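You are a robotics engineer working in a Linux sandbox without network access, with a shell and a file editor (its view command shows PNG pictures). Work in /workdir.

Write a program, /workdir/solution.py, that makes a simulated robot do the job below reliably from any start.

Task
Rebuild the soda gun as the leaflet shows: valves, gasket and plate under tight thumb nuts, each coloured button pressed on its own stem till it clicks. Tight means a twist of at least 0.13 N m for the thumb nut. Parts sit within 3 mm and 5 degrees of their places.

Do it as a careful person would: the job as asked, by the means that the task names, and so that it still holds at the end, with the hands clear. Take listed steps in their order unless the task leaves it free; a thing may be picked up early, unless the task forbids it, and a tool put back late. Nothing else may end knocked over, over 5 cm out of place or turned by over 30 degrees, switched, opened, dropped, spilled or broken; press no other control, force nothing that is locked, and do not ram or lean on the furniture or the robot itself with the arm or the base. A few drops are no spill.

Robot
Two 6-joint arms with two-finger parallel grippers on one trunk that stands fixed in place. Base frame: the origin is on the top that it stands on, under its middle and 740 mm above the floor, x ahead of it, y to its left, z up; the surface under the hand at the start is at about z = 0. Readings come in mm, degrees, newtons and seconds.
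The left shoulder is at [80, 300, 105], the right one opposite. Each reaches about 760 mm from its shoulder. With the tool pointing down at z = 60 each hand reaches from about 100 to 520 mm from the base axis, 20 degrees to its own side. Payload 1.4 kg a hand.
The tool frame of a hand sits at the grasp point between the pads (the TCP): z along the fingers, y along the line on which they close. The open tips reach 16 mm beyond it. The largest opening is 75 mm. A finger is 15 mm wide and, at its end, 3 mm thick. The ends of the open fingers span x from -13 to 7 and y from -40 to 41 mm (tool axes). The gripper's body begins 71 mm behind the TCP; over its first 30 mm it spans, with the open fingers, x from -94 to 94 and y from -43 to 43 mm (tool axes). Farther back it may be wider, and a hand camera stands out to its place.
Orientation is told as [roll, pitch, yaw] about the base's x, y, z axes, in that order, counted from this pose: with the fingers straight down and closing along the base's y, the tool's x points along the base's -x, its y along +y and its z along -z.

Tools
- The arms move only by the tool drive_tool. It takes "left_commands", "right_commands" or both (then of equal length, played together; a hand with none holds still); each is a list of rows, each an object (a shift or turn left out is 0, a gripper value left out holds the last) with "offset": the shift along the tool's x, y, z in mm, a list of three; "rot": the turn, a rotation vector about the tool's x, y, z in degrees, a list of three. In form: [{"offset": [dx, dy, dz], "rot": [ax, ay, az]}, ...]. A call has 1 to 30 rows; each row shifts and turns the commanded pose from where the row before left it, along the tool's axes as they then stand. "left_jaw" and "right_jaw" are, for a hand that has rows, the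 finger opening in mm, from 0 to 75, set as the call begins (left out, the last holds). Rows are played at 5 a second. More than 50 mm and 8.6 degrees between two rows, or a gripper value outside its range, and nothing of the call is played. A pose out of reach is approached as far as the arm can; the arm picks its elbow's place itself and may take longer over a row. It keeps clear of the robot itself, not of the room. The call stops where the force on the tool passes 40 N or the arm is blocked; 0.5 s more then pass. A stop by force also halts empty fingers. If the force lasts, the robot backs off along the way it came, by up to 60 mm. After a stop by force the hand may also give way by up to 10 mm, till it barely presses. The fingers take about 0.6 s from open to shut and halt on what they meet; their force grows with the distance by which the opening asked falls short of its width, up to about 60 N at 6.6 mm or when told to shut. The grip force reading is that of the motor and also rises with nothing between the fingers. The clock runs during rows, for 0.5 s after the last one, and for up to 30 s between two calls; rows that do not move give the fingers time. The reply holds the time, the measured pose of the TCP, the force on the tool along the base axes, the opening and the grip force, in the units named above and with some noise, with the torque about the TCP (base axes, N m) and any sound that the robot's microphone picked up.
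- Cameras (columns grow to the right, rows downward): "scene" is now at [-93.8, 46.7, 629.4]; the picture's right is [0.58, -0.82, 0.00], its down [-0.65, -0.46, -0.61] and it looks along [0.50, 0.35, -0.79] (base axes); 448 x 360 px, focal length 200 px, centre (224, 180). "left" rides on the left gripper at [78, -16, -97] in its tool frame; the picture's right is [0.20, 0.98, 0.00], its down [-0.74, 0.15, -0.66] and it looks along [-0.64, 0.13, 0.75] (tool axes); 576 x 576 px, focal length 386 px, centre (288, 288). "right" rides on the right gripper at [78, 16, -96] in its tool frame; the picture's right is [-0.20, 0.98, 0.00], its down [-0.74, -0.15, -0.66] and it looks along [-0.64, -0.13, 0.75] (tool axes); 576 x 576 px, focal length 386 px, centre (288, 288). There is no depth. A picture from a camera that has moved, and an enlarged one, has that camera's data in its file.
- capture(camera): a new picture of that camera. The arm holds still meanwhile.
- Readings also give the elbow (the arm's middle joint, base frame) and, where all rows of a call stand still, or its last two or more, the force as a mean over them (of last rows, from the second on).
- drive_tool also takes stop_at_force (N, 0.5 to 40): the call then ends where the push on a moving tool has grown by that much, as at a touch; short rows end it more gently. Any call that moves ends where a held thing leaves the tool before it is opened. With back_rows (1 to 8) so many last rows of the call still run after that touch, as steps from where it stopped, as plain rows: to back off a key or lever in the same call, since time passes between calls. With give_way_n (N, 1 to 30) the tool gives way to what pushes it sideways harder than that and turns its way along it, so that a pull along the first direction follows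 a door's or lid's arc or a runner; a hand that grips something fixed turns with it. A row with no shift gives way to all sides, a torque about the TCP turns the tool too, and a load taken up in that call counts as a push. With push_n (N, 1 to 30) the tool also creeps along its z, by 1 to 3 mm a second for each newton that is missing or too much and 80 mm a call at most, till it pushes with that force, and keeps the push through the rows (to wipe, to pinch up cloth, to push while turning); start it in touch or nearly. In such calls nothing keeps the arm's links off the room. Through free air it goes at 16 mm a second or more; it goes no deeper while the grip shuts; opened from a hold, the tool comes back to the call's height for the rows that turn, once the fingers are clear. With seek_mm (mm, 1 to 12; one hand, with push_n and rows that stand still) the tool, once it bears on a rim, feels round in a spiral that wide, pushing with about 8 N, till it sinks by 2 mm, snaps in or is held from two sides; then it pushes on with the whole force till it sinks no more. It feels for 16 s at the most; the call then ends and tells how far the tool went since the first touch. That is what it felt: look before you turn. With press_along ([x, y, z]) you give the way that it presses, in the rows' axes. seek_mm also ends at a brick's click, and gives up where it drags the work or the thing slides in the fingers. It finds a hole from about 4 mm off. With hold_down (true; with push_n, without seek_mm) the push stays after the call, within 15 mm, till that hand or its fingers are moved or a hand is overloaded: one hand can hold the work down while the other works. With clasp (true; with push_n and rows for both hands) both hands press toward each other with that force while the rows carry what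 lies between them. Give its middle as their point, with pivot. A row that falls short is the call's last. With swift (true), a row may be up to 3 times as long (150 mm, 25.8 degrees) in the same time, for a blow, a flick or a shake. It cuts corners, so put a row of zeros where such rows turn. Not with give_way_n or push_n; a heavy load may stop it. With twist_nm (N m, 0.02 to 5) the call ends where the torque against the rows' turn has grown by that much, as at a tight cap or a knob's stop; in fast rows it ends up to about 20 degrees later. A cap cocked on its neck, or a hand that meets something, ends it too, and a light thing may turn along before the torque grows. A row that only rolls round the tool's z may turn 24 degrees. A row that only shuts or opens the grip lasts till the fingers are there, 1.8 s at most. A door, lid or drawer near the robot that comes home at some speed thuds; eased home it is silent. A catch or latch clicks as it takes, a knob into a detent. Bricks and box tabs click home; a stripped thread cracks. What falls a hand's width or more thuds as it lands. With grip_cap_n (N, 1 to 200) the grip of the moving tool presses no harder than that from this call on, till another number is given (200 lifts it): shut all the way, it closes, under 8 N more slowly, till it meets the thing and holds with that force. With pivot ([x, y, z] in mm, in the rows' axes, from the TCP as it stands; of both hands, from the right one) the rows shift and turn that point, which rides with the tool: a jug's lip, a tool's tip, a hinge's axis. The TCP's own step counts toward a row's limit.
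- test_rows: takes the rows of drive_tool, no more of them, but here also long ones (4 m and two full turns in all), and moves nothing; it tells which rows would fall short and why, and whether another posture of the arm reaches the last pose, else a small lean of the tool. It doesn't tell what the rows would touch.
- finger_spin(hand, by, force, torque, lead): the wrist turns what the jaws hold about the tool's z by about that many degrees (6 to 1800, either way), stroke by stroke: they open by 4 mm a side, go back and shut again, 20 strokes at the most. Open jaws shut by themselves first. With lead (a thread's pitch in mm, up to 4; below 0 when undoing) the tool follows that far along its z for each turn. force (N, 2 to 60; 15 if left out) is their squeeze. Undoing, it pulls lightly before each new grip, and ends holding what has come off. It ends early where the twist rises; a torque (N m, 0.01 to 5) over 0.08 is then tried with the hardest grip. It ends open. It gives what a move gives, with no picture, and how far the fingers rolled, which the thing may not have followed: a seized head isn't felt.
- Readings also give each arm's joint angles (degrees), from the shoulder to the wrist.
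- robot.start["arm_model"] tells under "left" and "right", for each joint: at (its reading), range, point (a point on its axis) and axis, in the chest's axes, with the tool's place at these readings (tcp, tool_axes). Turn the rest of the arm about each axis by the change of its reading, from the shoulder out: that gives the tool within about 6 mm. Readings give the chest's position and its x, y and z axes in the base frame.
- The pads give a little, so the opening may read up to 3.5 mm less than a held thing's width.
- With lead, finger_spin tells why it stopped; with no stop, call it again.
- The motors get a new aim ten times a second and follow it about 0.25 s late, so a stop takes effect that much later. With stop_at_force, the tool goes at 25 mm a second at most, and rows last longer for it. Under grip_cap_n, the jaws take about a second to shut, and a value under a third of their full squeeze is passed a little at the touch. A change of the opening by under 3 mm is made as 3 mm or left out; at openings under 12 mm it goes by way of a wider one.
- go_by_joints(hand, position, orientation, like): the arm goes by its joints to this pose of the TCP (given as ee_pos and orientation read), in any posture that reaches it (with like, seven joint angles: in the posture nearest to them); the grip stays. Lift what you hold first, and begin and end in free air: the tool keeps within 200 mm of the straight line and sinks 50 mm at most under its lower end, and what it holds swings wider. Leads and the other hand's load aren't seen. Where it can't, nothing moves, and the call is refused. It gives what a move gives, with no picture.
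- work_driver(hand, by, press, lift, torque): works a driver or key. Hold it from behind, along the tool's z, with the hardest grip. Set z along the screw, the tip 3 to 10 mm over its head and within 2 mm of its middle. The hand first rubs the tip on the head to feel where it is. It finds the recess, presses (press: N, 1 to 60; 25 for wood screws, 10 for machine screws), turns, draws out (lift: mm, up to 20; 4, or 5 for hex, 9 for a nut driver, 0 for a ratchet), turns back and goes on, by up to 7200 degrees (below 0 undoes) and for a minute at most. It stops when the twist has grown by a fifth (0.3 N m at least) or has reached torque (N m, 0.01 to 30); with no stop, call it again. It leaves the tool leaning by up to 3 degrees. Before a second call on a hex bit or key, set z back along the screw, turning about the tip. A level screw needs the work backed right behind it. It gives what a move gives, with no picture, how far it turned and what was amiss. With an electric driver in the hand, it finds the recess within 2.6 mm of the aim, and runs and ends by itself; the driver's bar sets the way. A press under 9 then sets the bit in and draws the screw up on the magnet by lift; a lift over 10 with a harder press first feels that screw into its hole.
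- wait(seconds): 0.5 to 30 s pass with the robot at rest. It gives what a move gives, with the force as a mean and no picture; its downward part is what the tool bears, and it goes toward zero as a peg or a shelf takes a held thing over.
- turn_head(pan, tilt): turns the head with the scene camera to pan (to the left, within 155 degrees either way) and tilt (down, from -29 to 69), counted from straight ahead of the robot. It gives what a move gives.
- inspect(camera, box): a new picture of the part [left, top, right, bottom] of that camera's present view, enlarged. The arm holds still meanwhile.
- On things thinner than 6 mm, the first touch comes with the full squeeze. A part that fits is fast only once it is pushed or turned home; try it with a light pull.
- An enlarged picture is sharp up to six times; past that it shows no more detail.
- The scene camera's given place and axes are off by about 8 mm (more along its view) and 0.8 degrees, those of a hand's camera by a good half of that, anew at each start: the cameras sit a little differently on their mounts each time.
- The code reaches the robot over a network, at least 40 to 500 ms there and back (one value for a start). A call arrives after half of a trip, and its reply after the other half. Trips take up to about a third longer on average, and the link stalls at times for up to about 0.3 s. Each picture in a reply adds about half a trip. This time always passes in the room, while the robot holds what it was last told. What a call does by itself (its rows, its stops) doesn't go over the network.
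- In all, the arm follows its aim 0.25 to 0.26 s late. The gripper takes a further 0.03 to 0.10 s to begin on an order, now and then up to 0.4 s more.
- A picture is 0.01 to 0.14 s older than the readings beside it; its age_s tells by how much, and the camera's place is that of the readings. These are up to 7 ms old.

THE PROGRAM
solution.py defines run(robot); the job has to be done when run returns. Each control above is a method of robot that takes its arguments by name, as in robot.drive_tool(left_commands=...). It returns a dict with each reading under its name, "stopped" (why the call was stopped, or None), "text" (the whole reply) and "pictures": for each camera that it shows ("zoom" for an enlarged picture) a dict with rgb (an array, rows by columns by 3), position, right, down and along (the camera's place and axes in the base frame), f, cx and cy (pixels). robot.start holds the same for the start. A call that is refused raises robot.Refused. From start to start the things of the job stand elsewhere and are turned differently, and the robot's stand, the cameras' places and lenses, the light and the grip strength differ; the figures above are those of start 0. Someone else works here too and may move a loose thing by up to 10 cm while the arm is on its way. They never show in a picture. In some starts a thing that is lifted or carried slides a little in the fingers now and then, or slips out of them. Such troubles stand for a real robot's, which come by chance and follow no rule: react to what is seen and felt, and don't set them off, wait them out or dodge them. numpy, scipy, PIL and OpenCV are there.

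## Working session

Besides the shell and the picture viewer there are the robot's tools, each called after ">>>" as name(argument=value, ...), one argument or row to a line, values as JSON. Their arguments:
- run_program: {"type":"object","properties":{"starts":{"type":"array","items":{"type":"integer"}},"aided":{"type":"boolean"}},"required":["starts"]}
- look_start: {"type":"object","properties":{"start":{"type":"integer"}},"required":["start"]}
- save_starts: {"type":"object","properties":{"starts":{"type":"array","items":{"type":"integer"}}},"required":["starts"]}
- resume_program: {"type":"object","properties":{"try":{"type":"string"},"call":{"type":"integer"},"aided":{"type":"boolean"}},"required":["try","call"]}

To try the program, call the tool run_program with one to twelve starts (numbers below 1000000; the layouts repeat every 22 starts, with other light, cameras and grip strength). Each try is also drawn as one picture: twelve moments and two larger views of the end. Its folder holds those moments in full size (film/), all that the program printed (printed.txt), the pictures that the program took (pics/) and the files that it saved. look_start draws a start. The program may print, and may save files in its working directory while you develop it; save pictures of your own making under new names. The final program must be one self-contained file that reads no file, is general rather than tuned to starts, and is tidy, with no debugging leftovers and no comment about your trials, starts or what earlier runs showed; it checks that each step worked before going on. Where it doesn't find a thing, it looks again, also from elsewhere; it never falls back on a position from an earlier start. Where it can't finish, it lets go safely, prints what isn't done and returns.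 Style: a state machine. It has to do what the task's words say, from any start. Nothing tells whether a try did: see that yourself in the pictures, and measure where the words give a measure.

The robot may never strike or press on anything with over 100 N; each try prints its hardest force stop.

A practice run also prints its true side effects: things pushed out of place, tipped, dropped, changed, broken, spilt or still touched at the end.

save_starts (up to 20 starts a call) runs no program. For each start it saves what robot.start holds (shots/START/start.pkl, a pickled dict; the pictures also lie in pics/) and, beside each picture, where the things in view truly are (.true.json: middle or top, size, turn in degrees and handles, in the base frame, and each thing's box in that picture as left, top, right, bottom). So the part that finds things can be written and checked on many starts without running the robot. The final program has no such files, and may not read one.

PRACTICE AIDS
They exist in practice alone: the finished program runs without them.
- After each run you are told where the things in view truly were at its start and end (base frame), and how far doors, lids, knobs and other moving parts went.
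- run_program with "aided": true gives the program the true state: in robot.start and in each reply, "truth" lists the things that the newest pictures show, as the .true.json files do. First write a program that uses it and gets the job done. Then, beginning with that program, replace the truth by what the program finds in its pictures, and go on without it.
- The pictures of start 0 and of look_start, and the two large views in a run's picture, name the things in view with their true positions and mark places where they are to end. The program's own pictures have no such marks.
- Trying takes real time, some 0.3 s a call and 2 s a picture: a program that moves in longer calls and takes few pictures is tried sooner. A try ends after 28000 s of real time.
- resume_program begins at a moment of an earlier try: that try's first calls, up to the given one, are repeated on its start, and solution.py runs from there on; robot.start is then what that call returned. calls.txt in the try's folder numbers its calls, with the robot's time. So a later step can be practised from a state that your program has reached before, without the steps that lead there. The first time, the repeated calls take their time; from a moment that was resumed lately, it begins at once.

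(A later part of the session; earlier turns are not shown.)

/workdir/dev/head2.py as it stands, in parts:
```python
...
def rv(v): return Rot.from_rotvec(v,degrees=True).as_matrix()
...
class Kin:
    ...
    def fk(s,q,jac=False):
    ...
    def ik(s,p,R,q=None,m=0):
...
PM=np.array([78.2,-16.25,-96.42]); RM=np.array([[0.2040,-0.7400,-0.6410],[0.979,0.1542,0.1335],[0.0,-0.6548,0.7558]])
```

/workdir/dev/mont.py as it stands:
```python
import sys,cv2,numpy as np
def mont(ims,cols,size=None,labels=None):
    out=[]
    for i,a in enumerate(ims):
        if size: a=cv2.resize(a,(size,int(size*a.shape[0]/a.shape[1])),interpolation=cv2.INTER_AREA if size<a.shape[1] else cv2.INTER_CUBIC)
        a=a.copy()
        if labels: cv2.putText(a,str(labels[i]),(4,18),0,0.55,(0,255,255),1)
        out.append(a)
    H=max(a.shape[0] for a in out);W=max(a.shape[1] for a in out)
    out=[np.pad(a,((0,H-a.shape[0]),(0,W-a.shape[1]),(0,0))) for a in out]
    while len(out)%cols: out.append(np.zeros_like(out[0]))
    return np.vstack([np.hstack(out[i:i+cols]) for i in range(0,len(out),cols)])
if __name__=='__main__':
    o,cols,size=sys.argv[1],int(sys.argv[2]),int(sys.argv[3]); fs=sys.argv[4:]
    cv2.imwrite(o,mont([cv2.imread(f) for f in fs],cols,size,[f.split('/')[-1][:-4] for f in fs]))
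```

>>> run_program(
  starts=[2,4,8],
  aided=true,
)

```text
start 2: the program ran to its end; ended at 118 s after 137 calls; force stops 0; side effects: none; picture: runs/007_start2/film.png
truly, at the start (base frame, mm): valve spool middle [425.0, 409.0, 19.0], turned 112.0 degrees; valve spool middle [502.0, 499.0, 19.0], turned 169.0 degrees; gun gasket middle [480.0, 310.0, 13.0], turned -89.0 degrees; button plate middle [477.0, 89.0, 14.0], turned -83.0 degrees; thumb nut middle [119.0, 55.0, 10.0], turned 78.0 degrees; bar torch middle [398.0, -389.0, 54.0], turned -30.0 degrees; snuffer lid middle [475.0, -245.0, 35.0], turned -90.0 degrees; serving slate middle [360.0, -225.0, 9.0], turned -90.0 degrees; gasket rest middle [480.0, 310.0, 6.0], turned -89.0 degrees; brass chimney middle [255.0, -255.0, 14.0], turned -90.0 degrees; valve holder middle [370.0, 495.0, 9.0], turned -90.0 degrees; soda gun leaflet middle [629.0, 280.0, 133.0], turned -90.0 degrees; rim seal middle [255.0, -155.0, 6.0], turned -90.0 degrees; smoke top middle [475.0, -105.0, 18.0], turned -90.0 degrees; smoker leaflet middle [629.0, -225.0, 133.0], turned -90.0 degrees; ice block middle [380.0, -45.0, 22.0], turned -78.0 degrees
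truly, at the end (base frame, mm): valve spool middle [264.0, 240.0, 19.0], turned -159.0 degrees; gun gasket middle [480.0, 310.0, 13.0], turned -89.0 degrees; button plate middle [477.0, 89.0, 14.0], turned -83.0 degrees; thumb nut middle [119.0, 55.0, 10.0], turned 78.0 degrees; yellow button middle [296.0, 112.0, 7.0], turned -93.0 degrees; red button middle [251.0, 85.0, 7.0], turned -73.0 degrees; blue button middle [367.0, 39.0, 7.0], turned -38.0 degrees; bar torch middle [398.0, -389.0, 54.0], turned -30.0 degrees; snuffer lid middle [475.0, -245.0, 35.0], turned -90.0 degrees; serving slate middle [360.0, -225.0, 9.0], turned -90.0 degrees; brass chimney middle [255.0, -255.0, 14.0], turned -90.0 degrees; rim seal middle [255.0, -155.0, 6.0], turned -90.0 degrees; smoke top middle [475.0, -105.0, 18.0], turned -90.0 degrees; smoker leaflet middle [629.0, -225.0, 133.0], turned -90.0 degrees; gasket rest middle [480.0, 310.0, 6.0], turned -89.0 degrees; ice block middle [380.0, -45.0, 22.0], turned -78.0 degrees
{'stopped': None, 'text': 'every row is in reach', 'every row is in reach': '', 'truth': [{'name': 'valve spool', 'centre': [425.0, 409.0, 19.0], 'size': [10.0, 10.0, 37.0], 'yaw': 112.0, 'tilt': 0, 'foot_top_z': [0.0, 37.0]}, {'name': 'valve spool', 'centre': [502.0, 499.0, 19.0], 'size': [10.0, 10.0, 37.0], 'yaw': 169.0, 'tilt': 0, 'foot_top_z': [0.0, 37.0]}, {'name': 'gun gasket', 'centre': [480.0, 310.0, 13.0], 'size': [178.0, 57.0, 2.0], 'yaw': -89.0, 'tilt': 0, 'foot_top_z': [12.0, 15.0]}, {'name': 'button plate', 'centre': [477.0, 89.0, 14.0], 'size': [178.0, 57.0, 4.0], 'yaw': -83.0, 'tilt': 0, 'foot_top_z': [12.0, 16.0]}, {'name': 'thumb nut', 'centre': [119.0, 55.0, 10.0], 'size': [21.0, 21.0, 20.0], 'yaw': 78.0, 'tilt': 0, 'foot_top_z': [0.0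, 20.0]}, {'name': 'bar torch', 'centre': [398.0, -389.0, 54.0], 'size': [50.0, 33.0, 108.0], 'yaw': -30.0, 'tilt': 0, 'foot_top_z': [0.0, 108.0]}, {'name': 'snuffer lid', 'centre': [475.0, -245.0, 35.0], 'size': [51.0, 51.0, 70.0], 'yaw': -90.0, 'tilt': 0, 'foot_top_z': [0.0, 70.0]}, {'name': 'serving slate', 'centre': [360.0, -225.0, 9.0], 'size': [180.0, 105.0, 18.0], 'yaw': -90.0, 'tilt': 0, 'foot_top_z': [0.0, 18.0]}, {'name': 'brass chimney', 'centre': [255.0, -255.0, 14.0], 'size': [38.0, 38.0, 28.0], 'yaw': -90.0, 'tilt': 0, 'foot_top_z': [0.0, 28.0]}, {'name': 'gasket rest', 'centre': [480.0, 310.0, 6.0], 'size': [130.0, 60.0, 12.0], 'yaw': -89.0, 'tilt': 0, 'foot_top_z': [0.0, 12.0]}, {'name': 'rim seal', 'centre': [255.0, -155.0, 6.0], 'size': [69.0, 69.0, 11.0], 'yaw': -90.0, 'tilt': 0, 'foot_top_z': [0.0, 11.0]}, {'name': 'smoke top', 'centre': [475.0, -105.0, 18.0], 'size': [88.0, 88.0, 36.0], 'yaw': -90.0, 'tilt': 0, 'foot_top_z': [0.0, 36.0]}, {'name': 'smoker leaflet', 'centre': [629.0, -225.0, 133.0], 'size': [420.0, 193.0, 265.0], 'yaw': -90.0, 'tilt': 0, 'foot_top_z': [0.0, 265.0]}, {'name': 'valve holder', 'centre': [370.0, 495.0, 9.0], 'size': [75.0, 165.0, 18.0], 'yaw': -90.0, 'tilt': 0, 'foot_top_z': [0.0, 18.0]}, {'name': 'ice block', 'centre': [380.0, -45.0, 22.0], 'size': [36.0, 36.0, 36.0], 'yaw': -78.0, 'tilt': 0, 'foot_top_z': [4.0, 40.0]}, {'name': 'ice dish', 'centre': [380.0, -45.0, 5.0], 'size': [72.0, 70.0, 10.0], 'yaw': -90.0, 'tilt': 0, 'foot_top_z': [0.0, 10.0]}], 'pictures': {}}
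real 139.9208505153656

start 4: the program ran to its end; ended at 128 s after 137 calls; force stops 0; side effects: none; picture: runs/007_start4/film.png
truly, at the start (base frame, mm): valve spool middle [423.0, 415.0, 19.0], turned -103.0 degrees; valve spool middle [485.0, 463.0, 19.0], turned 137.0 degrees; gun gasket middle [475.0, 340.0, 13.0], turned -90.0 degrees; button plate middle [464.0, 129.0, 14.0], turned -88.0 degrees; thumb nut middle [419.0, 335.0, 10.0], turned -7.0 degrees; bar torch middle [398.0, -389.0, 54.0], turned -30.0 degrees; snuffer lid middle [475.0, -245.0, 35.0], turned -90.0 degrees; serving slate middle [360.0, -225.0, 9.0], turned -90.0 degrees; gasket rest middle [475.0, 340.0, 6.0], turned -90.0 degrees; brass chimney middle [255.0, -255.0, 14.0], turned -90.0 degrees; plate rest middle [464.0, 129.0, 6.0], turned -88.0 degrees; valve holder middle [370.0, 495.0, 9.0], turned -90.0 degrees; soda gun leaflet middle [629.0, 280.0, 133.0], turned -90.0 degrees; rim seal middle [255.0, -155.0, 6.0], turned -90.0 degrees; smoke top middle [475.0, -105.0, 18.0], turned -90.0 degrees; smoker leaflet middle [629.0, -225.0, 133.0], turned -90.0 degrees
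truly, at the end (base frame, mm): valve spool middle [275.0, 206.0, 19.0], turned -40.0 degrees; valve spool middle [306.0, 292.0, 19.0], turned 139.0 degrees; gun gasket middle [475.0, 340.0, 13.0], turned -90.0 degrees; button plate middle [464.0, 129.0, 14.0], turned -88.0 degrees; thumb nut middle [234.0, 208.0, 10.0], turned 36.0 degrees; brown button middle [264.0, 122.0, 7.0], turned -148.0 degrees; yellow button middle [272.0, 245.0, 7.0], turned -83.0 degrees; white button middle [210.0, 52.0, 7.0], turned -17.0 degrees; bar torch middle [398.0, -389.0, 54.0], turned -30.0 degrees; snuffer lid middle [475.0, -245.0, 35.0], turned -90.0 degrees; serving slate middle [360.0, -225.0, 9.0], turned -90.0 degrees; brass chimney middle [255.0, -255.0, 14.0], turned -90.0 degrees; rim seal middle [255.0, -155.0, 6.0], turned -90.0 degrees; smoke top middle [475.0, -105.0, 18.0], turned -90.0 degrees; smoker leaflet middle [629.0, -225.0, 133.0], turned -90.0 degrees; ice block middle [380.0, -45.0, 22.0], turned -78.0 degrees
{'stopped': None, 'text': 'every row is in reach', 'every row is in reach': '', 'truth': [{'name': 'valve spool', 'centre': [423.0, 415.0, 19.0], 'size': [10.0, 10.0, 37.0], 'yaw': -103.0, 'tilt': 0, 'foot_top_z': [0.0, 37.0]}, {'name': 'valve spool', 'centre': [485.0, 463.0, 19.0], 'size': [10.0, 10.0, 37.0], 'yaw': 137.0, 'tilt': 0, 'foot_top_z': [0.0, 37.0]}, {'name': 'gun gasket', 'centre': [475.0, 340.0, 13.0], 'size': [178.0, 57.0, 2.0], 'yaw': -90.0, 'tilt': 0, 'foot_top_z': [12.0, 15.0]}, {'name': 'button plate', 'centre': [464.0, 129.0, 14.0], 'size': [178.0, 57.0, 4.0], 'yaw': -88.0, 'tilt': 0, 'foot_top_z': [12.0, 16.0]}, {'name': 'thumb nut', 'centre': [419.0, 335.0, 10.0], 'size': [21.0, 21.0, 20.0], 'yaw': -7.0, 'tilt': 0, 'foot_top_z':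 [0.0, 20.0]}, {'name': 'bar torch', 'centre': [398.0, -389.0, 54.0], 'size': [50.0, 33.0, 108.0], 'yaw': -30.0, 'tilt': 0, 'foot_top_z': [0.0, 108.0]}, {'name': 'snuffer lid', 'centre': [475.0, -245.0, 35.0], 'size': [51.0, 51.0, 70.0], 'yaw': -90.0, 'tilt': 0, 'foot_top_z': [0.0, 70.0]}, {'name': 'serving slate', 'centre': [360.0, -225.0, 9.0], 'size': [180.0, 105.0, 18.0], 'yaw': -90.0, 'tilt': 0, 'foot_top_z': [0.0, 18.0]}, {'name': 'brass chimney', 'centre': [255.0, -255.0, 14.0], 'size': [38.0, 38.0, 28.0], 'yaw': -90.0, 'tilt': 0, 'foot_top_z': [0.0, 28.0]}, {'name': 'gasket rest', 'centre': [475.0, 340.0, 6.0], 'size': [130.0, 60.0, 12.0], 'yaw': -90.0, 'tilt': 0, 'foot_top_z': [0.0, 12.0]}, {'name': 'rim seal', 'centre': [255.0, -155.0, 6.0], 'size': [69.0, 69.0, 11.0], 'yaw': -90.0, 'tilt': 0, 'foot_top_z': [0.0, 11.0]}, {'name': 'smoke top', 'centre': [475.0, -105.0, 18.0], 'size': [88.0, 88.0, 36.0], 'yaw': -90.0, 'tilt': 0, 'foot_top_z': [0.0, 36.0]}, {'name': 'smoker leaflet', 'centre': [629.0, -225.0, 133.0], 'size': [420.0, 193.0, 265.0], 'yaw': -90.0, 'tilt': 0, 'foot_top_z': [0.0, 265.0]}, {'name': 'valve holder', 'centre': [370.0, 495.0, 9.0], 'size': [75.0, 165.0, 18.0], 'yaw': -90.0, 'tilt': 0, 'foot_top_z': [0.0, 18.0]}, {'name': 'plate rest', 'centre': [464.0, 129.0, 6.0], 'size': [130.0, 60.0, 12.0], 'yaw': -88.0, 'tilt': 0, 'foot_top_z': [0.0, 12.0]}, {'name': 'ice block', 'centre': [380.0, -45.0, 22.0], 'size': [36.0, 36.0, 36.0], 'yaw': -78.0, 'tilt': 0, 'foot_top_z': [4.0, 40.0]}], 'pictures': {}}
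real 145.69457626342773

start 8: the program ran to its end; ended at 150 s after 137 calls; force stops 0; side effects: none; picture: runs/007_start8/film.png
truly, at the start (base frame, mm): valve spool middle [401.0, 430.0, 19.0], turned -107.0 degrees; valve spool middle [410.0, 270.0, 19.0], turned 130.0 degrees; gun gasket middle [475.0, 340.0, 13.0], turned -90.0 degrees; button plate middle [477.0, 102.0, 14.0], turned -86.0 degrees; thumb nut middle [324.0, 142.0, 10.0], turned 152.0 degrees; thumb nut middle [118.0, 185.0, 10.0], turned -172.0 degrees; bar torch middle [398.0, -389.0, 54.0], turned -30.0 degrees; snuffer lid middle [475.0, -245.0, 35.0], turned -90.0 degrees; serving slate middle [360.0, -225.0, 9.0], turned -90.0 degrees; gasket rest middle [475.0, 340.0, 6.0], turned -90.0 degrees; brass chimney middle [255.0, -255.0, 14.0], turned -90.0 degrees; soda gun leaflet middle [627.0, 280.0, 133.0], turned -91.0 degrees; valve holder middle [370.0, 495.0, 9.0], turned -90.0 degrees; rim seal middle [255.0, -155.0, 6.0], turned -90.0 degrees; smoke top middle [475.0, -105.0, 18.0], turned -90.0 degrees; plate rest middle [477.0, 102.0, 6.0], turned -86.0 degrees
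truly, at the end (base frame, mm): valve spool middle [410.0, 270.0, 19.0], turned 130.0 degrees; gun gasket middle [475.0, 340.0, 13.0], turned -90.0 degrees; button plate middle [477.0, 102.0, 14.0], turned -86.0 degrees; thumb nut middle [324.0, 142.0, 10.0], turned 152.0 degrees; thumb nut middle [118.0, 185.0, 10.0], turned -172.0 degrees; red button middle [305.0, 428.0, 7.0], turned 82.0 degrees; orange button middle [277.0, 304.0, 7.0], turned 93.0 degrees; bar torch middle [398.0, -389.0, 54.0], turned -30.0 degrees; snuffer lid middle [475.0, -245.0, 35.0], turned -90.0 degrees; serving slate middle [360.0, -225.0, 9.0], turned -90.0 degrees; brass chimney middle [255.0, -255.0, 14.0], turned -90.0 degrees; gasket rest middle [475.0, 340.0, 6.0], turned -90.0 degrees; rim seal middle [255.0, -155.0, 6.0], turned -90.0 degrees; smoke top middle [475.0, -105.0, 18.0], turned -90.0 degrees; smoker leaflet middle [629.0, -225.0, 133.0], turned -90.0 degrees; valve holder middle [370.0, 495.0, 9.0], turned -90.0 degrees
{'stopped': None, 'text': 'every row is in reach', 'every row is in reach': '', 'truth': [{'name': 'valve spool', 'centre': [401.0, 430.0, 19.0], 'size': [10.0, 10.0, 37.0], 'yaw': -107.0, 'tilt': 0, 'foot_top_z': [0.0, 37.0]}, {'name': 'valve spool', 'centre': [410.0, 270.0, 19.0], 'size': [10.0, 10.0, 37.0], 'yaw': 130.0, 'tilt': 0, 'foot_top_z': [0.0, 37.0]}, {'name': 'gun gasket', 'centre': [475.0, 340.0, 13.0], 'size': [178.0, 57.0, 2.0], 'yaw': -90.0, 'tilt': 0, 'foot_top_z': [12.0, 15.0]}, {'name': 'button plate', 'centre': [477.0, 102.0, 14.0], 'size': [178.0, 57.0, 4.0], 'yaw': -86.0, 'tilt': 0, 'foot_top_z': [12.0, 16.0]}, {'name': 'thumb nut', 'centre': [324.0, 142.0, 10.0], 'size': [21.0, 21.0, 20.0], 'yaw': 152.0, 'tilt': 0, 'foot_top_z':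 [0.0, 20.0]}, {'name': 'thumb nut', 'centre': [118.0, 185.0, 10.0], 'size': [21.0, 21.0, 20.0], 'yaw': -172.0, 'tilt': 0, 'foot_top_z': [0.0, 20.0]}, {'name': 'bar torch', 'centre': [398.0, -389.0, 54.0], 'size': [50.0, 33.0, 108.0], 'yaw': -30.0, 'tilt': 0, 'foot_top_z': [0.0, 108.0]}, {'name': 'snuffer lid', 'centre': [475.0, -245.0, 35.0], 'size': [51.0, 51.0, 70.0], 'yaw': -90.0, 'tilt': 0, 'foot_top_z': [0.0, 70.0]}, {'name': 'serving slate', 'centre': [360.0, -225.0, 9.0], 'size': [180.0, 105.0, 18.0], 'yaw': -90.0, 'tilt': 0, 'foot_top_z': [0.0, 18.0]}, {'name': 'brass chimney', 'centre': [255.0, -255.0, 14.0], 'size': [38.0, 38.0, 28.0], 'yaw': -90.0, 'tilt': 0, 'foot_top_z': [0.0, 28.0]}, {'name': 'gasket rest', 'centre': [475.0, 340.0, 6.0], 'size': [130.0, 60.0, 12.0], 'yaw': -90.0, 'tilt': 0, 'foot_top_z': [0.0, 12.0]}, {'name': 'rim seal', 'centre': [255.0, -155.0, 6.0], 'size': [69.0, 69.0, 11.0], 'yaw': -90.0, 'tilt': 0, 'foot_top_z': [0.0, 11.0]}, {'name': 'smoke top', 'centre': [475.0, -105.0, 18.0], 'size': [88.0, 88.0, 36.0], 'yaw': -90.0, 'tilt': 0, 'foot_top_z': [0.0, 36.0]}, {'name': 'smoker leaflet', 'centre': [629.0, -225.0, 133.0], 'size': [420.0, 193.0, 265.0], 'yaw': -90.0, 'tilt': 0, 'foot_top_z': [0.0, 265.0]}, {'name': 'valve holder', 'centre': [370.0, 495.0, 9.0], 'size': [75.0, 165.0, 18.0], 'yaw': -90.0, 'tilt': 0, 'foot_top_z': [0.0, 18.0]}, {'name': 'ice block', 'centre': [380.0, -45.0, 22.0], 'size': [36.0, 36.0, 36.0], 'yaw': -78.0, 'tilt': 0, 'foot_top_z': [4.0, 40.0]}], 'pictures': {}}
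real 159.4079031944275
```

```bash
cd /workdir; ls runs; python3 dev/mont.py out/a.png 9 210 $(ls runs/006_start0/pics/*_left.png | tail -n 45)
```

```text
002_start1
003_start0
004_start0
005_start0
006_start0
007_start2
007_start4
007_start8
```

View /workdir/out/a.png

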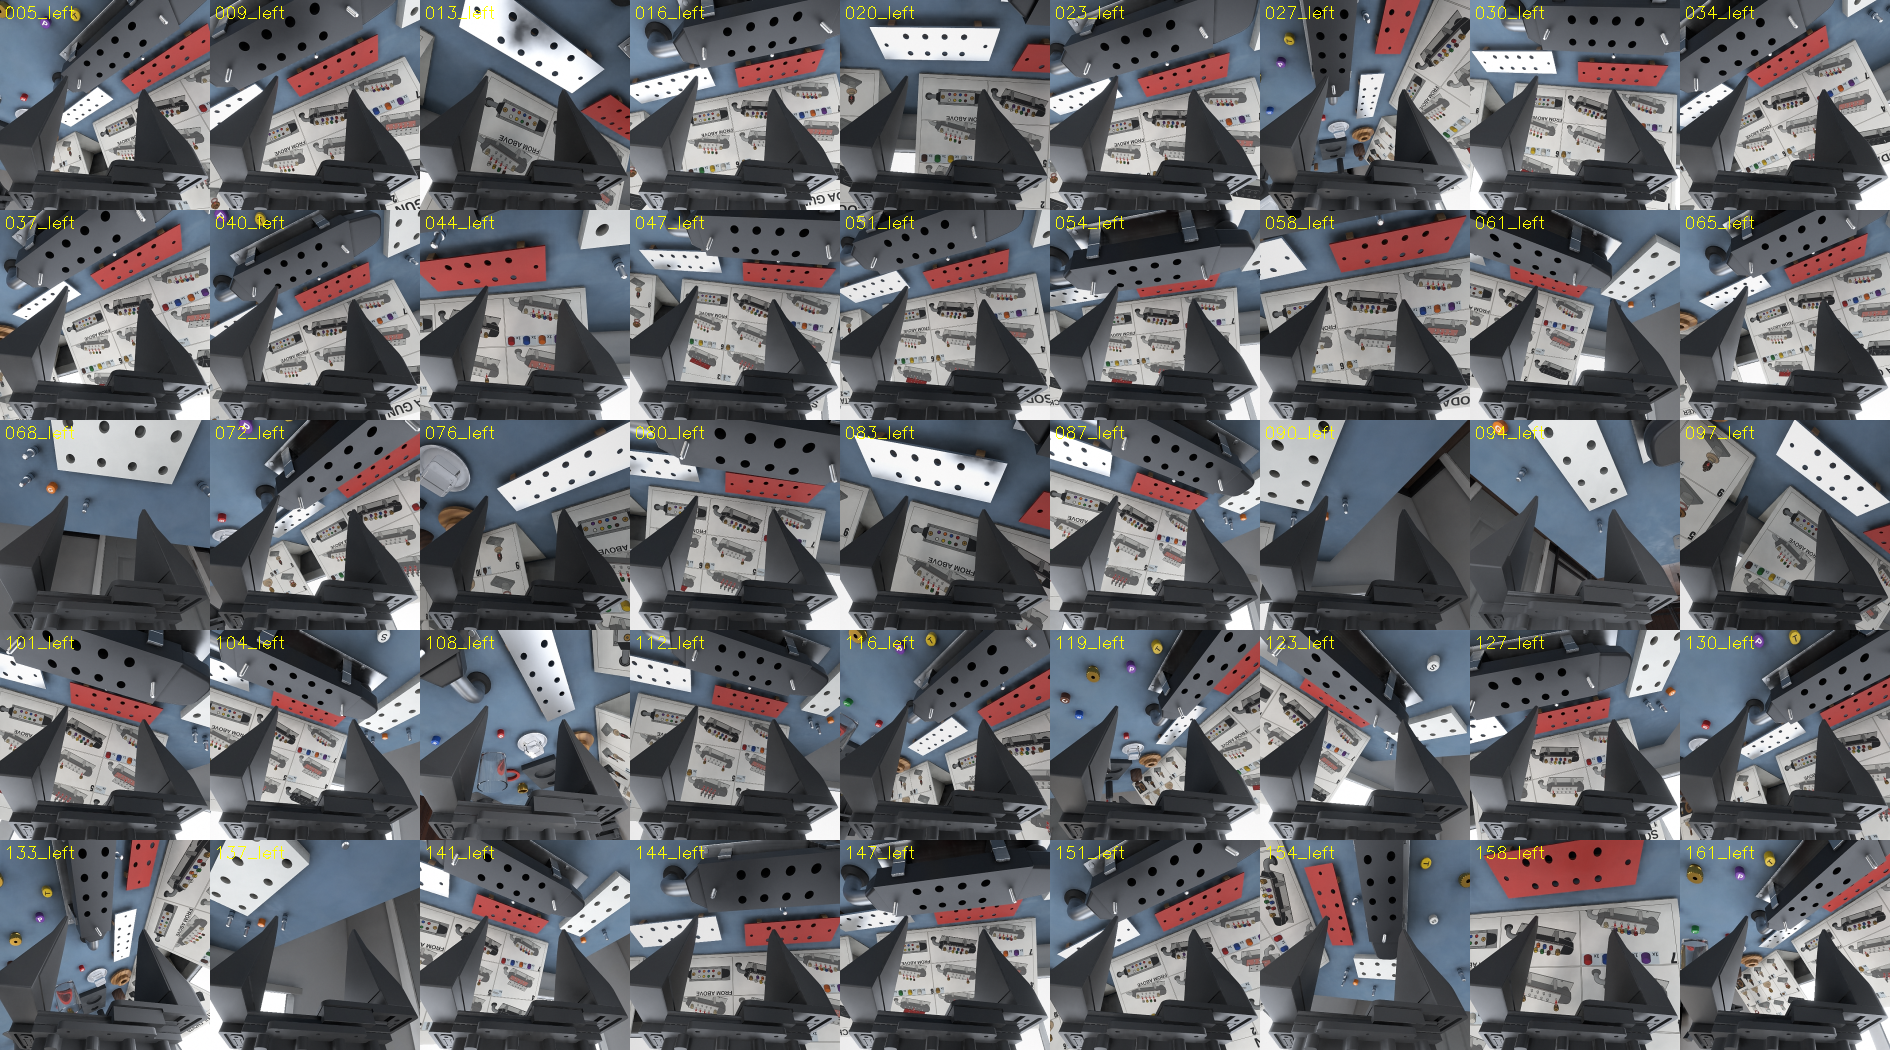

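```bash
cd /workdir; sed -i 's/^PM=.*/PM=np.array([78.2,-16.23,-96.43]); RM=Rot.from_matrix([[0.2033,-0.7387,-0.6427],[0.9791,0.1535,0.1333],[0.0002,-0.6564,0.7545]]).as_matrix()/' dev/head2.py
cat > dev/cal1.py <<'E'
import sys
from head2 import *
from scipy.optimize import least_squares
from scipy import ndimage as ni
from scipy.sparse import lil_matrix
def cam(c): return Rot.from_matrix(np.array([c['right'],c['down'],c['along']]).T).as_matrix(), np.array(c['position'])
def onz(R,p,uv,z,f=385.7):
    uv=np.atleast_2d(uv);d=np.c_[(uv-288)/f,np.ones(len(uv))]@R.T;return p+d*((z-p[2])/d[:,2])[:,None]
def ell(pts):
    e=cv2.fitEllipse(pts.astype(np.float32));a=np.radians(e[2]);M=np.array([[np.cos(a),-np.sin(a)],[np.sin(a),np.cos(a)]]);q=(pts-e[0])@M
    return e,(np.hypot(q[:,0]/e[1][0]*2,q[:,1]/e[1][1]*2)-1)*min(e[1])/2
def holes(c):
    g=c['rgb'][...,0].astype(np.float32); gs=cv2.GaussianBlur(g,(0,0),0.8)
    bg=cv2.morphologyEx(gs,cv2.MORPH_CLOSE,np.ones((45,45),np.uint8)); out=[]
    for th in(0.3,0.55,0.75):
        m=cv2.morphologyEx((gs<th*bg).astype(np.uint8),cv2.MORPH_OPEN,np.ones((2,2),np.uint8))
        for ct in cv2.findContours(m,cv2.RETR_LIST,cv2.CHAIN_APPROX_NONE)[0]:
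            if not 14<len(ct)<200: continue
            pts=ct[:,0].astype(float)
            if pts.min()<2 or pts.max()>573: continue
            e,res=ell(pts)
            if not(res.std()<0.5 and min(e[1])>4 and max(e[1])<2.6*min(e[1])): continue
            a=np.linspace(0,2*np.pi,32,endpoint=False);an=np.radians(e[2]);M=np.array([[np.cos(an),-np.sin(an)],[np.sin(an),np.cos(an)]])
            P=e[0]+np.c_[np.cos(a)*e[1][0]/2,np.sin(a)*e[1][1]/2]@M.T;N=np.c_[np.cos(a)/e[1][0],np.sin(a)/e[1][1]]@M.T;N/=np.linalg.norm(N,axis=1)[:,None]
            t=np.arange(-2.5,3.6,0.25);X=P[:,None]+N[:,None]*t[None,:,None]
            v=ni.map_coordinates(g,[X[...,1],X[...,0]],order=1,mode='nearest');d=ni.gaussian_filter1d(v,2,axis=1,order=1,mode='nearest')
            k=np.clip(d.argmax(1),1,len(t)-2);i=np.arange(32);y0,y1,y2=d[i,k-1],d[i,k],d[i,k+1]
            pts=P+N*(t[k]+0.25*np.clip(0.5*(y0-y2)/(y0-2*y1+y2-1e-9),-1,1))[:,None]+0.5
            e,res=ell(pts)
            if res.std()<0.3 and all(np.hypot(*(np.array(e[0])-o.mean(0)))>4 for o in out): out.append(pts)
    return out
def rot2(a): a=np.radians(a);return np.array([[np.cos(a),-np.sin(a)],[np.sin(a),np.cos(a)]])
G=np.array([[a,b] for a in(-15,15) for b in(-42,-14,14,42)],float); GS=np.r_[G,[[0,-76],[0,76]]]
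def run(path):
    D=pickle.load(open(path+'/data.pkl','rb')); S=D['start']; K=Kin(S)
    T={}
    for _,_,r,_ in D['pics']: T.update({t['name']:t for t in r['truth']})
    objs=[(G,[360,280,0],66.3,5.3),(GS,T['gun gasket']['centre'][:2]+[T['gun gasket']['yaw']+90],14.5,4),(GS,T['button plate']['centre'][:2]+[T['button plate']['yaw']+90],16,4)]
    V=[]
    for _,_,r,li in D['pics']:
        c=r['pictures']['left'];R,p=cam(c);hs=holes(c);obs=[]
        for j,(M,x,z,rad) in enumerate(objs):
            W=x[:2]+M@rot2(x[2]).T; Q=[onz(R,p+[0,0,5],h,z)[:,:2] for h in hs]
            ok=[i for i,q in enumerate(Q) if 0.55*rad<np.linalg.norm(q-q.mean(0),axis=1).mean()<1.3*rad and np.linalg.norm(W-q.mean(0),axis=1).min()<25]
            if len(ok)<5: continue
            C=np.array([Q[i].mean(0) for i in ok]);best=[]
            for a in C:
                for w in W:
                    if np.linalg.norm(a-w)>22: continue
                    d=np.linalg.norm((C+w-a)[:,None]-W,axis=2);m=[(ok[i],d[i].argmin()) for i in range(len(C)) if d[i].min()<5]
                    if len(m)>len(best): best=m
            if len(best)>=7: obs+=[(j,M[k],hs[i]) for i,k in best]
        if len(obs)>=7: V.append((R,p,obs,li))
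    def res(x,only=None):
        out=[]
        for i,(R,p,obs,li) in enumerate(V):
            d=x[10+6*i:16+6*i];R1=rv(d[3:])@R
            for j,m,pts in obs:
                o=x[3*j:3*j+3];Q=onz(R1,p+d[:3],pts,x[9] if j==0 else objs[j][2])[:,:2]
                A=np.c_[2*Q,np.ones(len(Q))];cc=np.linalg.lstsq(A,(Q**2).sum(1),rcond=None)[0][:2]
                out.append((cc-o[:2]-rot2(o[2])@m)/(0.05 if j==0 else 0.2))
        out.append((x[3:9]-x0[3:9])/0.3);return np.concatenate(out)
    x0=np.r_[np.ravel([o[1] for o in objs]),66.3,np.zeros(6*len(V))]
    sp=lil_matrix((len(res(x0)),len(x0)));sp[:,:10]=1;k=0
    for i,v in enumerate(V): sp[k:k+2*len(v[2]),10+6*i:16+6*i]=1;k+=2*len(v[2])
    s=least_squares(res,x0,loss='soft_l1',jac_sparsity=sp,x_scale='jac',tr_options=dict(atol=1e-10,btol=1e-10,maxiter=3000),max_nfev=40)
    print(path,len(V),'views',s.x[:10],x0[3:9],'med',np.median(np.abs(s.fun)))
    out=[]
    for i,(R,p,obs,li) in enumerate(V):
        d=s.x[10+6*i:16+6*i];Rt=R@RM.T;q=K.ik(p-Rt@PM,Rt)[0];prev=np.delete(D['log'][li-1][3]['left_joint angles'],2)
        out.append(dict(q=q,R=rv(d[3:])@R,p=p+d[:3],objs=[o[0] for o in obs],dir=q-prev,obs=obs))
    pickle.dump((S,out,s.x[:10]),open('out/cal_%s.pkl'%path.split('start')[1],'wb'))
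if __name__=='__main__':
    for p in sys.argv[1:]: run(p)
E
time (python3 dev/cal1.py runs/006_start0 runs/007_start2 & python3 dev/cal1.py runs/007_start4 runs/007_start8; wait)
cat > dev/cal2.py <<'E'
from cal1 import *
for st in (0,2,4,8):
    S,V,_=pickle.load(open(f'out/cal_{st}.pkl','rb'));K=Kin(S)
    V=[v for v in V if len(v['objs'])>=8]
    def lev(q):
        p,R,J,P=K.fk(q,True);A=J[3:].T;h=p-R[:,2]*110
        f=lambda j,X:np.cross(X-P[j],[0,0,-1])@A[j]/100
        return np.array([0,f(1,P[2])*0.45+f(1,P[3])*.25+f(1,h)*.3,f(2,P[3])*.5+f(2,h)*.5,f(3,h),f(4,h),0])
    L=[lev(v['q']) for v in V]
    def res(x,mode):
        out=[]
        for v,l in zip(V,L):
            dq=x[6:12]+(x[12:18]*l if mode>0 else 0)+(x[18:24]*np.sign(v['dir']) if mode>1 else 0)
            p,R=K.fk(v['q']+dq);Rc=R@rv(x[3:6])@RM;pc=p+R@(PM+x[:3])
            t=v['R'][:,2]*150
            out.append(np.r_[(pc+Rc[:,2]*150-v['p']-t),Rot.from_matrix(Rc@v['R'].T).as_rotvec(degrees=True)*2])
        return np.r_[np.concatenate(out),x*0.03]
    for mode in(0,1,2):
        s=least_squares(res,np.zeros(24),args=(mode,),loss='soft_l1',f_scale=0.3);r=s.fun[:-24].reshape(-1,6)/[1,1,1,2,2,2]
        print(st,mode,len(V),'res',np.median(np.abs(r),0)*1.48,'mount',s.x[:6],'off',s.x[6:12],'sag',s.x[12:18] if mode else '','play',s.x[18:] if mode>1 else '')
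E
python3 dev/cal2.py
```

```text
runs/007_start4 40 views [361.44 280.61   1.4  472.63 340.58   1.79 467.83 130.33   3.4   65.29] [475. 340.   0. 464. 129.   2.] med 1.6665705691194121
runs/007_start8 38 views [359.45 280.14   2.05 474.61 343.03   2.4  486.27 103.64   5.93  66.44] [475. 340.   0. 477. 102.   4.] med 1.3745409067118752
runs/006_start0 41 views [360.2  280.08  -0.21 468.64 325.48   0.76 455.3  102.51   2.84  65.89] [475. 329.   1. 458. 100.   3.] med 7.695629017724639
runs/007_start2 38 views [358.53 280.05  -0.69 471.73 307.7    0.69 474.32  90.07   6.9   66.55] [480. 310.   1. 477.  89.   7.] med 5.339443148998786
0 0 41 res [1.94 1.17 1.44 0.15 0.2  0.16] mount [-1.73  0.35 -3.49 -0.04 -0.47 -0.19] off [ 0.    0.48 -0.05 -0.27  0.1  -0.08] sag  play 
0 1 41 res [1.74 1.07 1.27 0.16 0.21 0.15] mount [-1.94  0.33 -3.6  -0.06 -0.57 -0.13] off [-0.04  0.44 -1.73 -0.29  0.06 -0.04] sag [-0.    0.04  0.7  -0.51 -0.36  0.  ] play 
0 2 41 res [1.83 0.78 1.65 0.14 0.21 0.18] mount [-2.08  0.42 -4.48 -0.09 -0.68 -0.22] off [ 0.02  0.6  -1.7  -0.4   0.06 -0.1 ] sag [-0.   -0.    0.75 -0.52 -0.6  -0.  ] play [-0.1  -0.08 -0.15 -0.05 -0.05  0.05]
2 0 35 res [1.68 1.5  1.81 0.26 0.37 0.25] mount [-2.76  0.99 -0.43 -0.02 -0.75 -0.9 ] off [ 0.17  1.31 -1.77  0.53  0.29 -0.46] sag  play 
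2 1 35 res [2.   1.11 2.18 0.27 0.39 0.23] mount [-2.15  0.99 -1.21 -0.   -0.42 -0.99] off [ 0.2   1.23 -0.67  0.19  0.38 -0.52] sag [-0.    0.04 -0.44 -0.52  1.11  0.  ] play 
2 2 35 res [2.42 0.91 1.84 0.27 0.33 0.22] mount [-2.18  1.03 -1.52 -0.05 -0.48 -1.06] off [ 0.24  1.3  -0.34  0.18  0.36 -0.54] sag [-0.    0.   -0.54 -0.68  1.05  0.  ] play [-0.05  0.02 -0.05 -0.08 -0.01  0.07]
4 0 39 res [1.18 0.63 1.19 0.34 0.13 0.22] mount [ 1.62 -2.17 -4.97  0.62 -0.03  2.48] off [ 0.14  0.22  0.22 -0.6   0.71  1.69] sag  play 
4 1 39 res [1.34 0.63 1.03 0.28 0.17 0.24] mount [ 2.57 -2.28 -4.09  0.61  0.08  2.44] off [ 0.17  0.37 -4.42 -0.43  0.77  1.68] sag [-0.   -0.01  1.7  -0.76  0.8   0.  ] play 
4 2 39 res [1.   0.48 1.06 0.28 0.17 0.18] mount [ 2.28 -2.3  -4.55  0.65  0.02  2.53] off [ 0.17  0.33 -4.4  -0.53  0.78  1.73] sag [-0.    0.01  1.76 -0.7   0.6  -0.  ] play [-0.08 -0.03 -0.01  0.03 -0.   -0.01]
8 0 36 res [0.73 1.08 0.96 0.14 0.13 0.16] mount [-2.98  0.01  1.23 -0.12  0.12  0.74] off [-0.21 -0.43  0.61  0.02 -0.06  0.05] sag  play 
8 1 36 res [0.77 0.96 0.72 0.15 0.13 0.16] mount [-2.66 -0.01  3.76 -0.2   0.22  0.72] off [-0.2  -0.6  -3.67  0.55 -0.13  0.03] sag [-0.    0.1   1.51  0.05  0.13  0.  ] play 
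8 2 36 res [0.73 0.69 0.87 0.15 0.17 0.08] mount [-2.68 -0.08  2.44 -0.19  0.22  0.81] off [-0.21 -0.56 -3.47  0.23 -0.13  0.09] sag [ 0.    0.09  1.53 -0.05  0.24  0.  ] play [-0.12  0.01  0.03  0.06 -0.01 -0.05]/workdir/dev/cal1.py:11: RuntimeWarning: divide by zero encountered in divide
  return e,(np.hypot(q[:,0]/e[1][0]*2,q[:,1]/e[1][1]*2)-1)*min(e[1])/2
/workdir/dev/cal1.py:11: RuntimeWarning: invalid value encountered in multiply
  return e,(np.hypot(q[:,0]/e[1][0]*2,q[:,1]/e[1][1]*2)-1)*min(e[1])/2
/workdir/dev/cal1.py:11: RuntimeWarning: divide by zero encountered in divide
  return e,(np.hypot(q[:,0]/e[1][0]*2,q[:,1]/e[1][1]*2)-1)*min(e[1])/2
/workdir/dev/cal1.py:11: RuntimeWarning: invalid value encountered in divide
  return e,(np.hypot(q[:,0]/e[1][0]*2,q[:,1]/e[1][1]*2)-1)*min(e[1])/2
/workdir/dev/cal1.py:11: RuntimeWarning: invalid value encountered in multiply
  return e,(np.hypot(q[:,0]/e[1][0]*2,q[:,1]/e[1][1]*2)-1)*min(e[1])/2
/workdir/dev/cal1.py:11: RuntimeWarning: invalid value encountered in divide
  return e,(np.hypot(q[:,0]/e[1][0]*2,q[:,1]/e[1][1]*2)-1)*min(e[1])/2

real	0m30.630s
user	0m58.738s
sys	0m0.492s
```

```bash
cd /workdir; python3 - <<'E'
s=open('dev/cal1.py').read()
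old=s[s.index("    sp=lil_matrix"):s.index("    print(path,len(V)")]
new='''    own=np.r_[np.concatenate([[i]*(2*len(v[2])) for i,v in enumerate(V)]),[-1]*6];x=x0.copy()
    for it in range(14):
        f=res(x);J=np.zeros((len(f),len(x)))
        for k in range(10): e=np.zeros(len(x));e[k]=1e-4;J[:,k]=(res(x+e)-f)/1e-4
        for k in range(6):
            e=np.zeros(len(x));e[10+k::6]=1e-4;d=(res(x+e)-f)/1e-4;m=own>=0;J[np.nonzero(m)[0],10+6*own[m]+k]=d[m]
        w=1/(1+(f/(1.5+200/4**it))**2);w[-6:]=1
        x=x-np.linalg.solve(J.T@(J*w[:,None])+1e-4*np.eye(len(x)),J.T@(w*f))
    class s: pass
    s.x=x;s.fun=res(x)
'''
open('dev/cal1.py','w').write(s.replace(old,new).replace("import sys\n","import sys,warnings;warnings.simplefilter('ignore')\n"))
E
export OMP_NUM_THREADS=1; (python3 dev/cal1.py runs/006_start0 runs/007_start2 & python3 dev/cal1.py runs/007_start4 runs/007_start8; wait); python3 dev/cal2.py
```

```text
runs/006_start0 41 views [359.76 280.15  -0.01 474.89 328.84   0.78 458.11 100.16   2.84  65.97] [475. 329.   1. 458. 100.   3.] med 0.13249585657494567
runs/007_start2 38 views [359.9  279.84   0.08 480.15 309.79   1.28 476.85  89.21   7.29  66.06] [480. 310.   1. 477.  89.   7.] med 0.12207778003915148
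runs/007_start4 40 views [360.01 279.49   0.12 474.96 339.78   0.11 464.04 129.22   1.79  66.02] [475. 340.   0. 464. 129.   2.] med 0.12861274256749766
runs/007_start8 38 views [359.82 280.01  -0.11 475.   339.83  -0.11 477.   102.17   4.12  66.03] [475. 340.   0. 477. 102.   4.] med 0.11507777146377407
0 0 41 res [0.54 1.04 1.15 0.19 0.15 0.2 ] mount [ 2.36 -1.3  -9.34 -0.71 -0.83  0.57] off [ 0.41 -1.04  1.49 -1.51  0.88  1.55] sag  play 
0 1 41 res [0.34 1.11 0.24 0.13 0.23 0.19] mount [ 2.08 -1.14 -8.27 -0.51 -0.29  0.39] off [ 0.51 -2.12  2.83 -1.59  1.06  1.46] sag [-0.    0.42 -0.53  0.58  0.94  0.  ] play 
0 2 41 res [0.31 0.67 0.23 0.14 0.22 0.08] mount [ 1.9  -1.07 -8.73 -0.5  -0.34  0.33] off [ 0.58 -2.12  3.05 -1.68  1.1   1.43] sag [-0.    0.41 -0.57  0.5   0.94 -0.  ] play [-0.09 -0.01 -0.02 -0.02 -0.03 -0.03]
2 0 35 res [0.56 1.89 2.76 0.16 0.13 0.22] mount [-2.97  0.49 -0.07 -0.36 -0.62 -0.92] off [ 0.58 -2.77  3.11 -3.64  0.96  0.67] sag  play 
2 1 35 res [0.53 2.18 0.39 0.11 0.38 0.19] mount [-4.56  0.72  0.02 -0.4  -0.03 -0.96] off [ 0.55 -4.84  7.49 -3.89  0.84  0.59] sag [-0.    0.91 -1.59  0.87  0.43  0.  ] play 
2 2 35 res [0.62 2.04 0.42 0.12 0.34 0.1 ] mount [-5.    0.83  0.08 -0.4  -0.04 -1.03] off [ 0.58 -4.95  7.51 -3.87  0.84  0.53] sag [ 0.    0.91 -1.56  0.88  0.45 -0.  ] play [-0.05 -0.03 -0.06 -0.04 -0.01 -0.05]
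4 0 39 res [0.72 0.94 0.47 0.21 0.17 0.16] mount [ 1.58 -2.69 -6.2   0.39  0.08  3.15] off [ 0.93 -0.34  0.88 -0.93  1.6   2.14] sag  play 
4 1 39 res [0.58 0.98 0.15 0.13 0.14 0.13] mount [ 1.05 -2.52 -5.81  0.55  0.35  3.01] off [ 1.   -0.96  1.18 -1.09  1.72  2.06] sag [-0.    0.18 -0.04  0.17  0.26  0.  ] play 
4 2 39 res [0.65 0.62 0.17 0.14 0.13 0.05] mount [ 0.97 -2.54 -6.05  0.51  0.23  3.07] off [ 1.02 -0.89  1.24 -1.09  1.67  2.09] sag [ 0.    0.18 -0.05  0.15 -0.05  0.  ] play [-0.1  -0.02 -0.    0.03 -0.07 -0.04]
8 0 36 res [0.36 1.37 0.84 0.15 0.07 0.15] mount [-4.01  0.37  0.18  0.17  0.32  1.14] off [ 0.41  0.35  0.02  0.42  0.66 -0.87] sag  play 
8 1 36 res [0.26 1.21 0.22 0.12 0.16 0.14] mount [-3.31  0.22  1.98  0.02  0.35  1.24] off [ 0.37  0.67 -3.39  0.86  0.52 -0.81] sag [ 0.   -0.13  1.16 -0.01  0.13  0.  ] play 
8 2 36 res [0.26 0.49 0.24 0.11 0.14 0.08] mount [-3.16  0.17  1.01  0.07  0.23  1.26] off [ 0.45  0.8  -3.08  0.7   0.6  -0.76] sag [-0.   -0.14  1.09 -0.11 -0.04 -0.  ] play [-0.17 -0.02 -0.    0.01 -0.05 -0.03]
```

```bash
cd /workdir; cat > dev/cal2.py <<'E'
from cal1 import *
QM=np.array([0,20,85,60,90,0.])
for st in (0,2,4,8):
    S,V,_=pickle.load(open(f'out/cal_{st}.pkl','rb'));K=Kin(S)
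    V=[v for v in V if len(v['objs'])>=8]
    def lev(q):
        p,R,J,P=K.fk(q,True);A=J[3:].T;h=p-R[:,2]*110
        f=lambda j,X:np.cross(X-P[j],[0,0,-1])@A[j]/100
        return np.array([0,f(1,P[2])*0.45+f(1,P[3])*.25+f(1,h)*.3,f(2,P[3])*.5+f(2,h)*.5,f(3,h),f(4,h),0])
    L=np.array([lev(v['q']) for v in V]);L-=L.mean(0)
    def res(x,mode):
        out=[]
        for v,l in zip(V,L):
            u=np.radians(v['q']-QM)
            dq=x[6:12]+x[12:18]*l*('s' in mode)+x[18:24]*np.tanh(v['dir']/.3)*('p' in mode)+x[24:30]*u*('l' in mode)+x[30:36]*u*u*('q' in mode)
            p,R=K.fk(v['q']+dq);Rc=R@rv(x[3:6])@RM;pc=p+R@(PM+x[:3])
            t=v['R'][:,2]*150
            out.append(np.r_[(pc+Rc[:,2]*150-v['p']-t),Rot.from_matrix(Rc@v['R'].T).as_rotvec(degrees=True)*3])
        return np.r_[np.concatenate(out),x*0.03]
    for mode in('lp','lps','lpq','lpsq'):
        s=least_squares(res,np.zeros(36),args=(mode,),loss='soft_l1',f_scale=0.3);r=s.fun[:-36].reshape(-1,6)/[1,1,1,3,3,3]
        print(st,mode,round(s.cost,2),'res',np.median(np.abs(r),0)*1.48,'mount',s.x[:6],'off',s.x[6:12],'\n      sag',s.x[12:18],'play',s.x[18:24],'lin',s.x[24:30],'sq',s.x[30:])
    print('qsd',np.std([v['q'] for v in V],0))
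E
OMP_NUM_THREADS=1 python3 dev/cal2.py
```

```text
0 lp 16.89 res [0.47 0.51 0.3  0.13 0.22 0.11] mount [ 1.46 -1.08 -7.91 -0.56 -0.61  0.43] off [ 0.45 -1.17  1.56 -1.36  0.98  1.47] 
      sag [ 0. -0.  0.  0.  0. -0.] play [-0.14 -0.01 -0.01 -0.   -0.05 -0.03] lin [ 0.49  0.93 -0.06 -0.34 -0.41 -0.01] sq [0. 0. 0. 0. 0. 0.]
0 lps 14.39 res [0.32 0.5  0.17 0.1  0.2  0.09] mount [ 1.74 -1.06 -9.32 -0.53 -0.26  0.37] off [ 0.48 -2.69  1.79 -1.9   0.95  1.42] 
      sag [-0.    2.18 -1.61  1.02  0.89 -0.  ] play [-0.14 -0.02 -0.02 -0.02 -0.05 -0.03] lin [ 0.48 -4.38  0.06  0.22  0.16 -0.02] sq [0. 0. 0. 0. 0. 0.]
0 lpq 15.89 res [0.26 0.49 0.28 0.1  0.22 0.15] mount [ 1.68 -1.07 -7.33 -0.57 -0.59  0.36] off [ 0.48 -1.14  1.4  -1.21  0.99  1.46] 
      sag [ 0. -0.  0.  0.  0. -0.] play [-0.14 -0.01 -0.02 -0.02 -0.05 -0.03] lin [ 0.95  1.    0.07 -0.   -0.41 -0.06] sq [-1.05 -0.05 -0.18 -1.26  0.05 -0.03]
0 lpsq 13.08 res [0.25 0.43 0.21 0.09 0.14 0.12] mount [  1.48  -1.05 -10.02  -0.55  -0.27   0.4 ] off [ 0.45 -3.28  1.98 -2.05  0.93  1.43] 
      sag [-0.    2.98 -2.36  1.13  0.68 -0.  ] play [-0.14 -0.03 -0.02 -0.03 -0.05 -0.02] lin [ 0.81 -6.2   0.03  0.34  0.2  -0.03] sq [-0.7   0.57  0.08 -0.72  0.31  0.01]
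qsd [11.22 16.89 16.92  9.37  6.77 33.26]
2 lp 32.12 res [0.63 0.58 0.56 0.1  0.37 0.25] mount [-5.64  0.82  1.57 -0.45 -0.08 -0.85] off [ 0.21 -3.22  3.66 -3.54  0.71  0.5 ] 
      sag [ 0. -0. -0. -0. -0.  0.] play [-0.11  0.01 -0.01 -0.03 -0.02 -0.  ] lin [ 1.97  1.67 -0.82 -0.75 -0.58 -0.14] sq [0. 0. 0. 0. 0. 0.]
2 lps 28.54 res [0.58 0.51 0.25 0.09 0.4  0.2 ] mount [-5.09  0.78 -1.01 -0.4   0.38 -0.85] off [ 0.21 -5.7   3.99 -4.4   0.66  0.48] 
      sag [ 0.    4.26 -3.08  1.88  1.11  0.  ] play [-0.11 -0.01 -0.02 -0.06 -0.03  0.01] lin [ 1.95 -8.7  -0.51  0.09  0.31 -0.18] sq [0. 0. 0. 0. 0. 0.]
2 lpq 29.96 res [0.42 0.58 0.41 0.07 0.45 0.21] mount [-5.03  0.77  2.09 -0.4  -0.13 -0.89] off [ 0.27 -3.02  3.37 -3.39  0.78  0.51] 
      sag [-0.  0.  0. -0.  0. -0.] play [-0.1  -0.01 -0.01 -0.02 -0.01 -0.01] lin [ 2.07  1.29 -0.88 -0.44 -0.69 -0.02] sq [-1.03 -1.86  1.13 -0.8   0.08  0.2 ]
2 lpsq 25.33 res [0.31 0.5  0.44 0.07 0.3  0.17] mount [-4.98  0.78 -1.92 -0.33  0.35 -0.87] off [ 0.24 -7.37  4.02 -4.45  0.73  0.47] 
      sag [-0.    7.12 -5.53  2.23  1.13  0.  ] play [-0.11 -0.01 -0.02 -0.06 -0.02  0.01] lin [  2.01 -16.34  -0.96  -0.08   0.41  -0.05] sq [-0.34 -0.51  1.75 -1.1   0.34  0.26]
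qsd [ 9.77 16.64 17.34 10.09  7.13 34.16]
4 lp 14.64 res [0.73 0.74 0.18 0.14 0.1  0.04] mount [ 1.04 -2.57 -5.96  0.59  0.22  3.07] off [ 1.03 -0.5   1.09 -1.07  1.77  2.11] 
      sag [-0. -0. -0.  0.  0. -0.] play [-0.11 -0.01  0.    0.02 -0.07 -0.04] lin [ 0.05  0.39 -0.01 -0.09 -0.11 -0.01] sq [0. 0. 0. 0. 0. 0.]
4 lps 14.17 res [0.57 0.7  0.15 0.14 0.13 0.04] mount [ 0.97 -2.55 -6.31  0.54  0.26  3.07] off [ 1.02 -0.98  1.2  -1.21  1.71  2.1 ] 
      sag [-0.    0.7  -0.29  0.39 -0.09 -0.  ] play [-0.11 -0.02  0.    0.02 -0.07 -0.04] lin [ 0.04 -1.31 -0.04  0.2  -0.14  0.  ] sq [0. 0. 0. 0. 0. 0.]
4 lpq 14.17 res [0.62 0.67 0.19 0.15 0.1  0.06] mount [ 1.04 -2.56 -5.81  0.61  0.25  3.07] off [ 1.03 -0.52  1.07 -1.05  1.77  2.1 ] 
      sag [ 0.  0.  0.  0. -0. -0.] play [-0.1  -0.01 -0.    0.01 -0.07 -0.03] lin [ 0.34  0.5   0.06  0.01 -0.06 -0.06] sq [-0.8   0.19 -0.14 -0.37  0.14 -0.04]
4 lpsq 13.44 res [0.63 0.65 0.18 0.11 0.15 0.05] mount [ 0.81 -2.54 -6.87  0.56  0.29  3.11] off [ 1.   -1.7   1.36 -1.37  1.72  2.11] 
      sag [-0.    1.69 -1.05  0.51 -0.09  0.  ] play [-0.11 -0.02  0.    0.02 -0.06 -0.03] lin [ 0.31 -3.65 -0.03  0.12 -0.   -0.04] sq [-0.67  0.35  0.06  0.    0.34 -0.03]
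qsd [10.4  16.89 17.    9.33  6.84 29.37]
8 lp 9.16 res [0.35 0.39 0.33 0.08 0.09 0.1 ] mount [-3.18  0.16 -0.01  0.05  0.13  1.27] off [ 0.47  0.65 -0.33  0.54  0.6  -0.74] 
      sag [ 0. -0.  0.  0.  0.  0.] play [-0.13 -0.03 -0.03 -0.01 -0.04 -0.04] lin [-0.45 -0.16  0.44  0.23 -0.01  0.09] sq [0. 0. 0. 0. 0. 0.]
8 lps 8.07 res [0.31 0.41 0.19 0.09 0.09 0.1 ] mount [-3.2   0.18  0.47  0.05  0.15  1.25] off [ 0.47  1.31 -0.37  0.61  0.6  -0.75] 
      sag [ 0.   -0.97  1.3  -0.38 -0.01 -0.  ] play [-0.13 -0.02 -0.02 -0.01 -0.04 -0.04] lin [-0.44  2.16  0.26  0.24 -0.1   0.09] sq [0. 0. 0. 0. 0. 0.]
8 lpq 8.51 res [0.26 0.33 0.23 0.07 0.1  0.11] mount [-3.23  0.16 -0.46  0.03  0.13  1.29] off [ 0.46  0.6  -0.22  0.44  0.59 -0.74] 
      sag [-0. -0.  0. -0.  0.  0.] play [-0.13 -0.02 -0.02 -0.02 -0.04 -0.03] lin [-0.36 -0.12  0.39  0.46  0.03  0.08] sq [-0.76  0.45 -0.07 -0.61 -0.56  0.01]
8 lpsq 7.62 res [0.21 0.33 0.19 0.09 0.07 0.09] mount [-3.1   0.17  0.76  0.05  0.17  1.23] off [ 0.49  1.71 -0.43  0.68  0.61 -0.76] 
      sag [ 0.   -1.5   1.8  -0.47  0.05  0.  ] play [-0.13 -0.02 -0.02 -0.02 -0.03 -0.03] lin [-0.28  3.48  0.24  0.57 -0.08  0.08] sq [-0.73 -0.02 -0.24 -0.96 -0.86  0.01]
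qsd [ 9.17 14.58 15.3   9.48  6.89 27.43]
```

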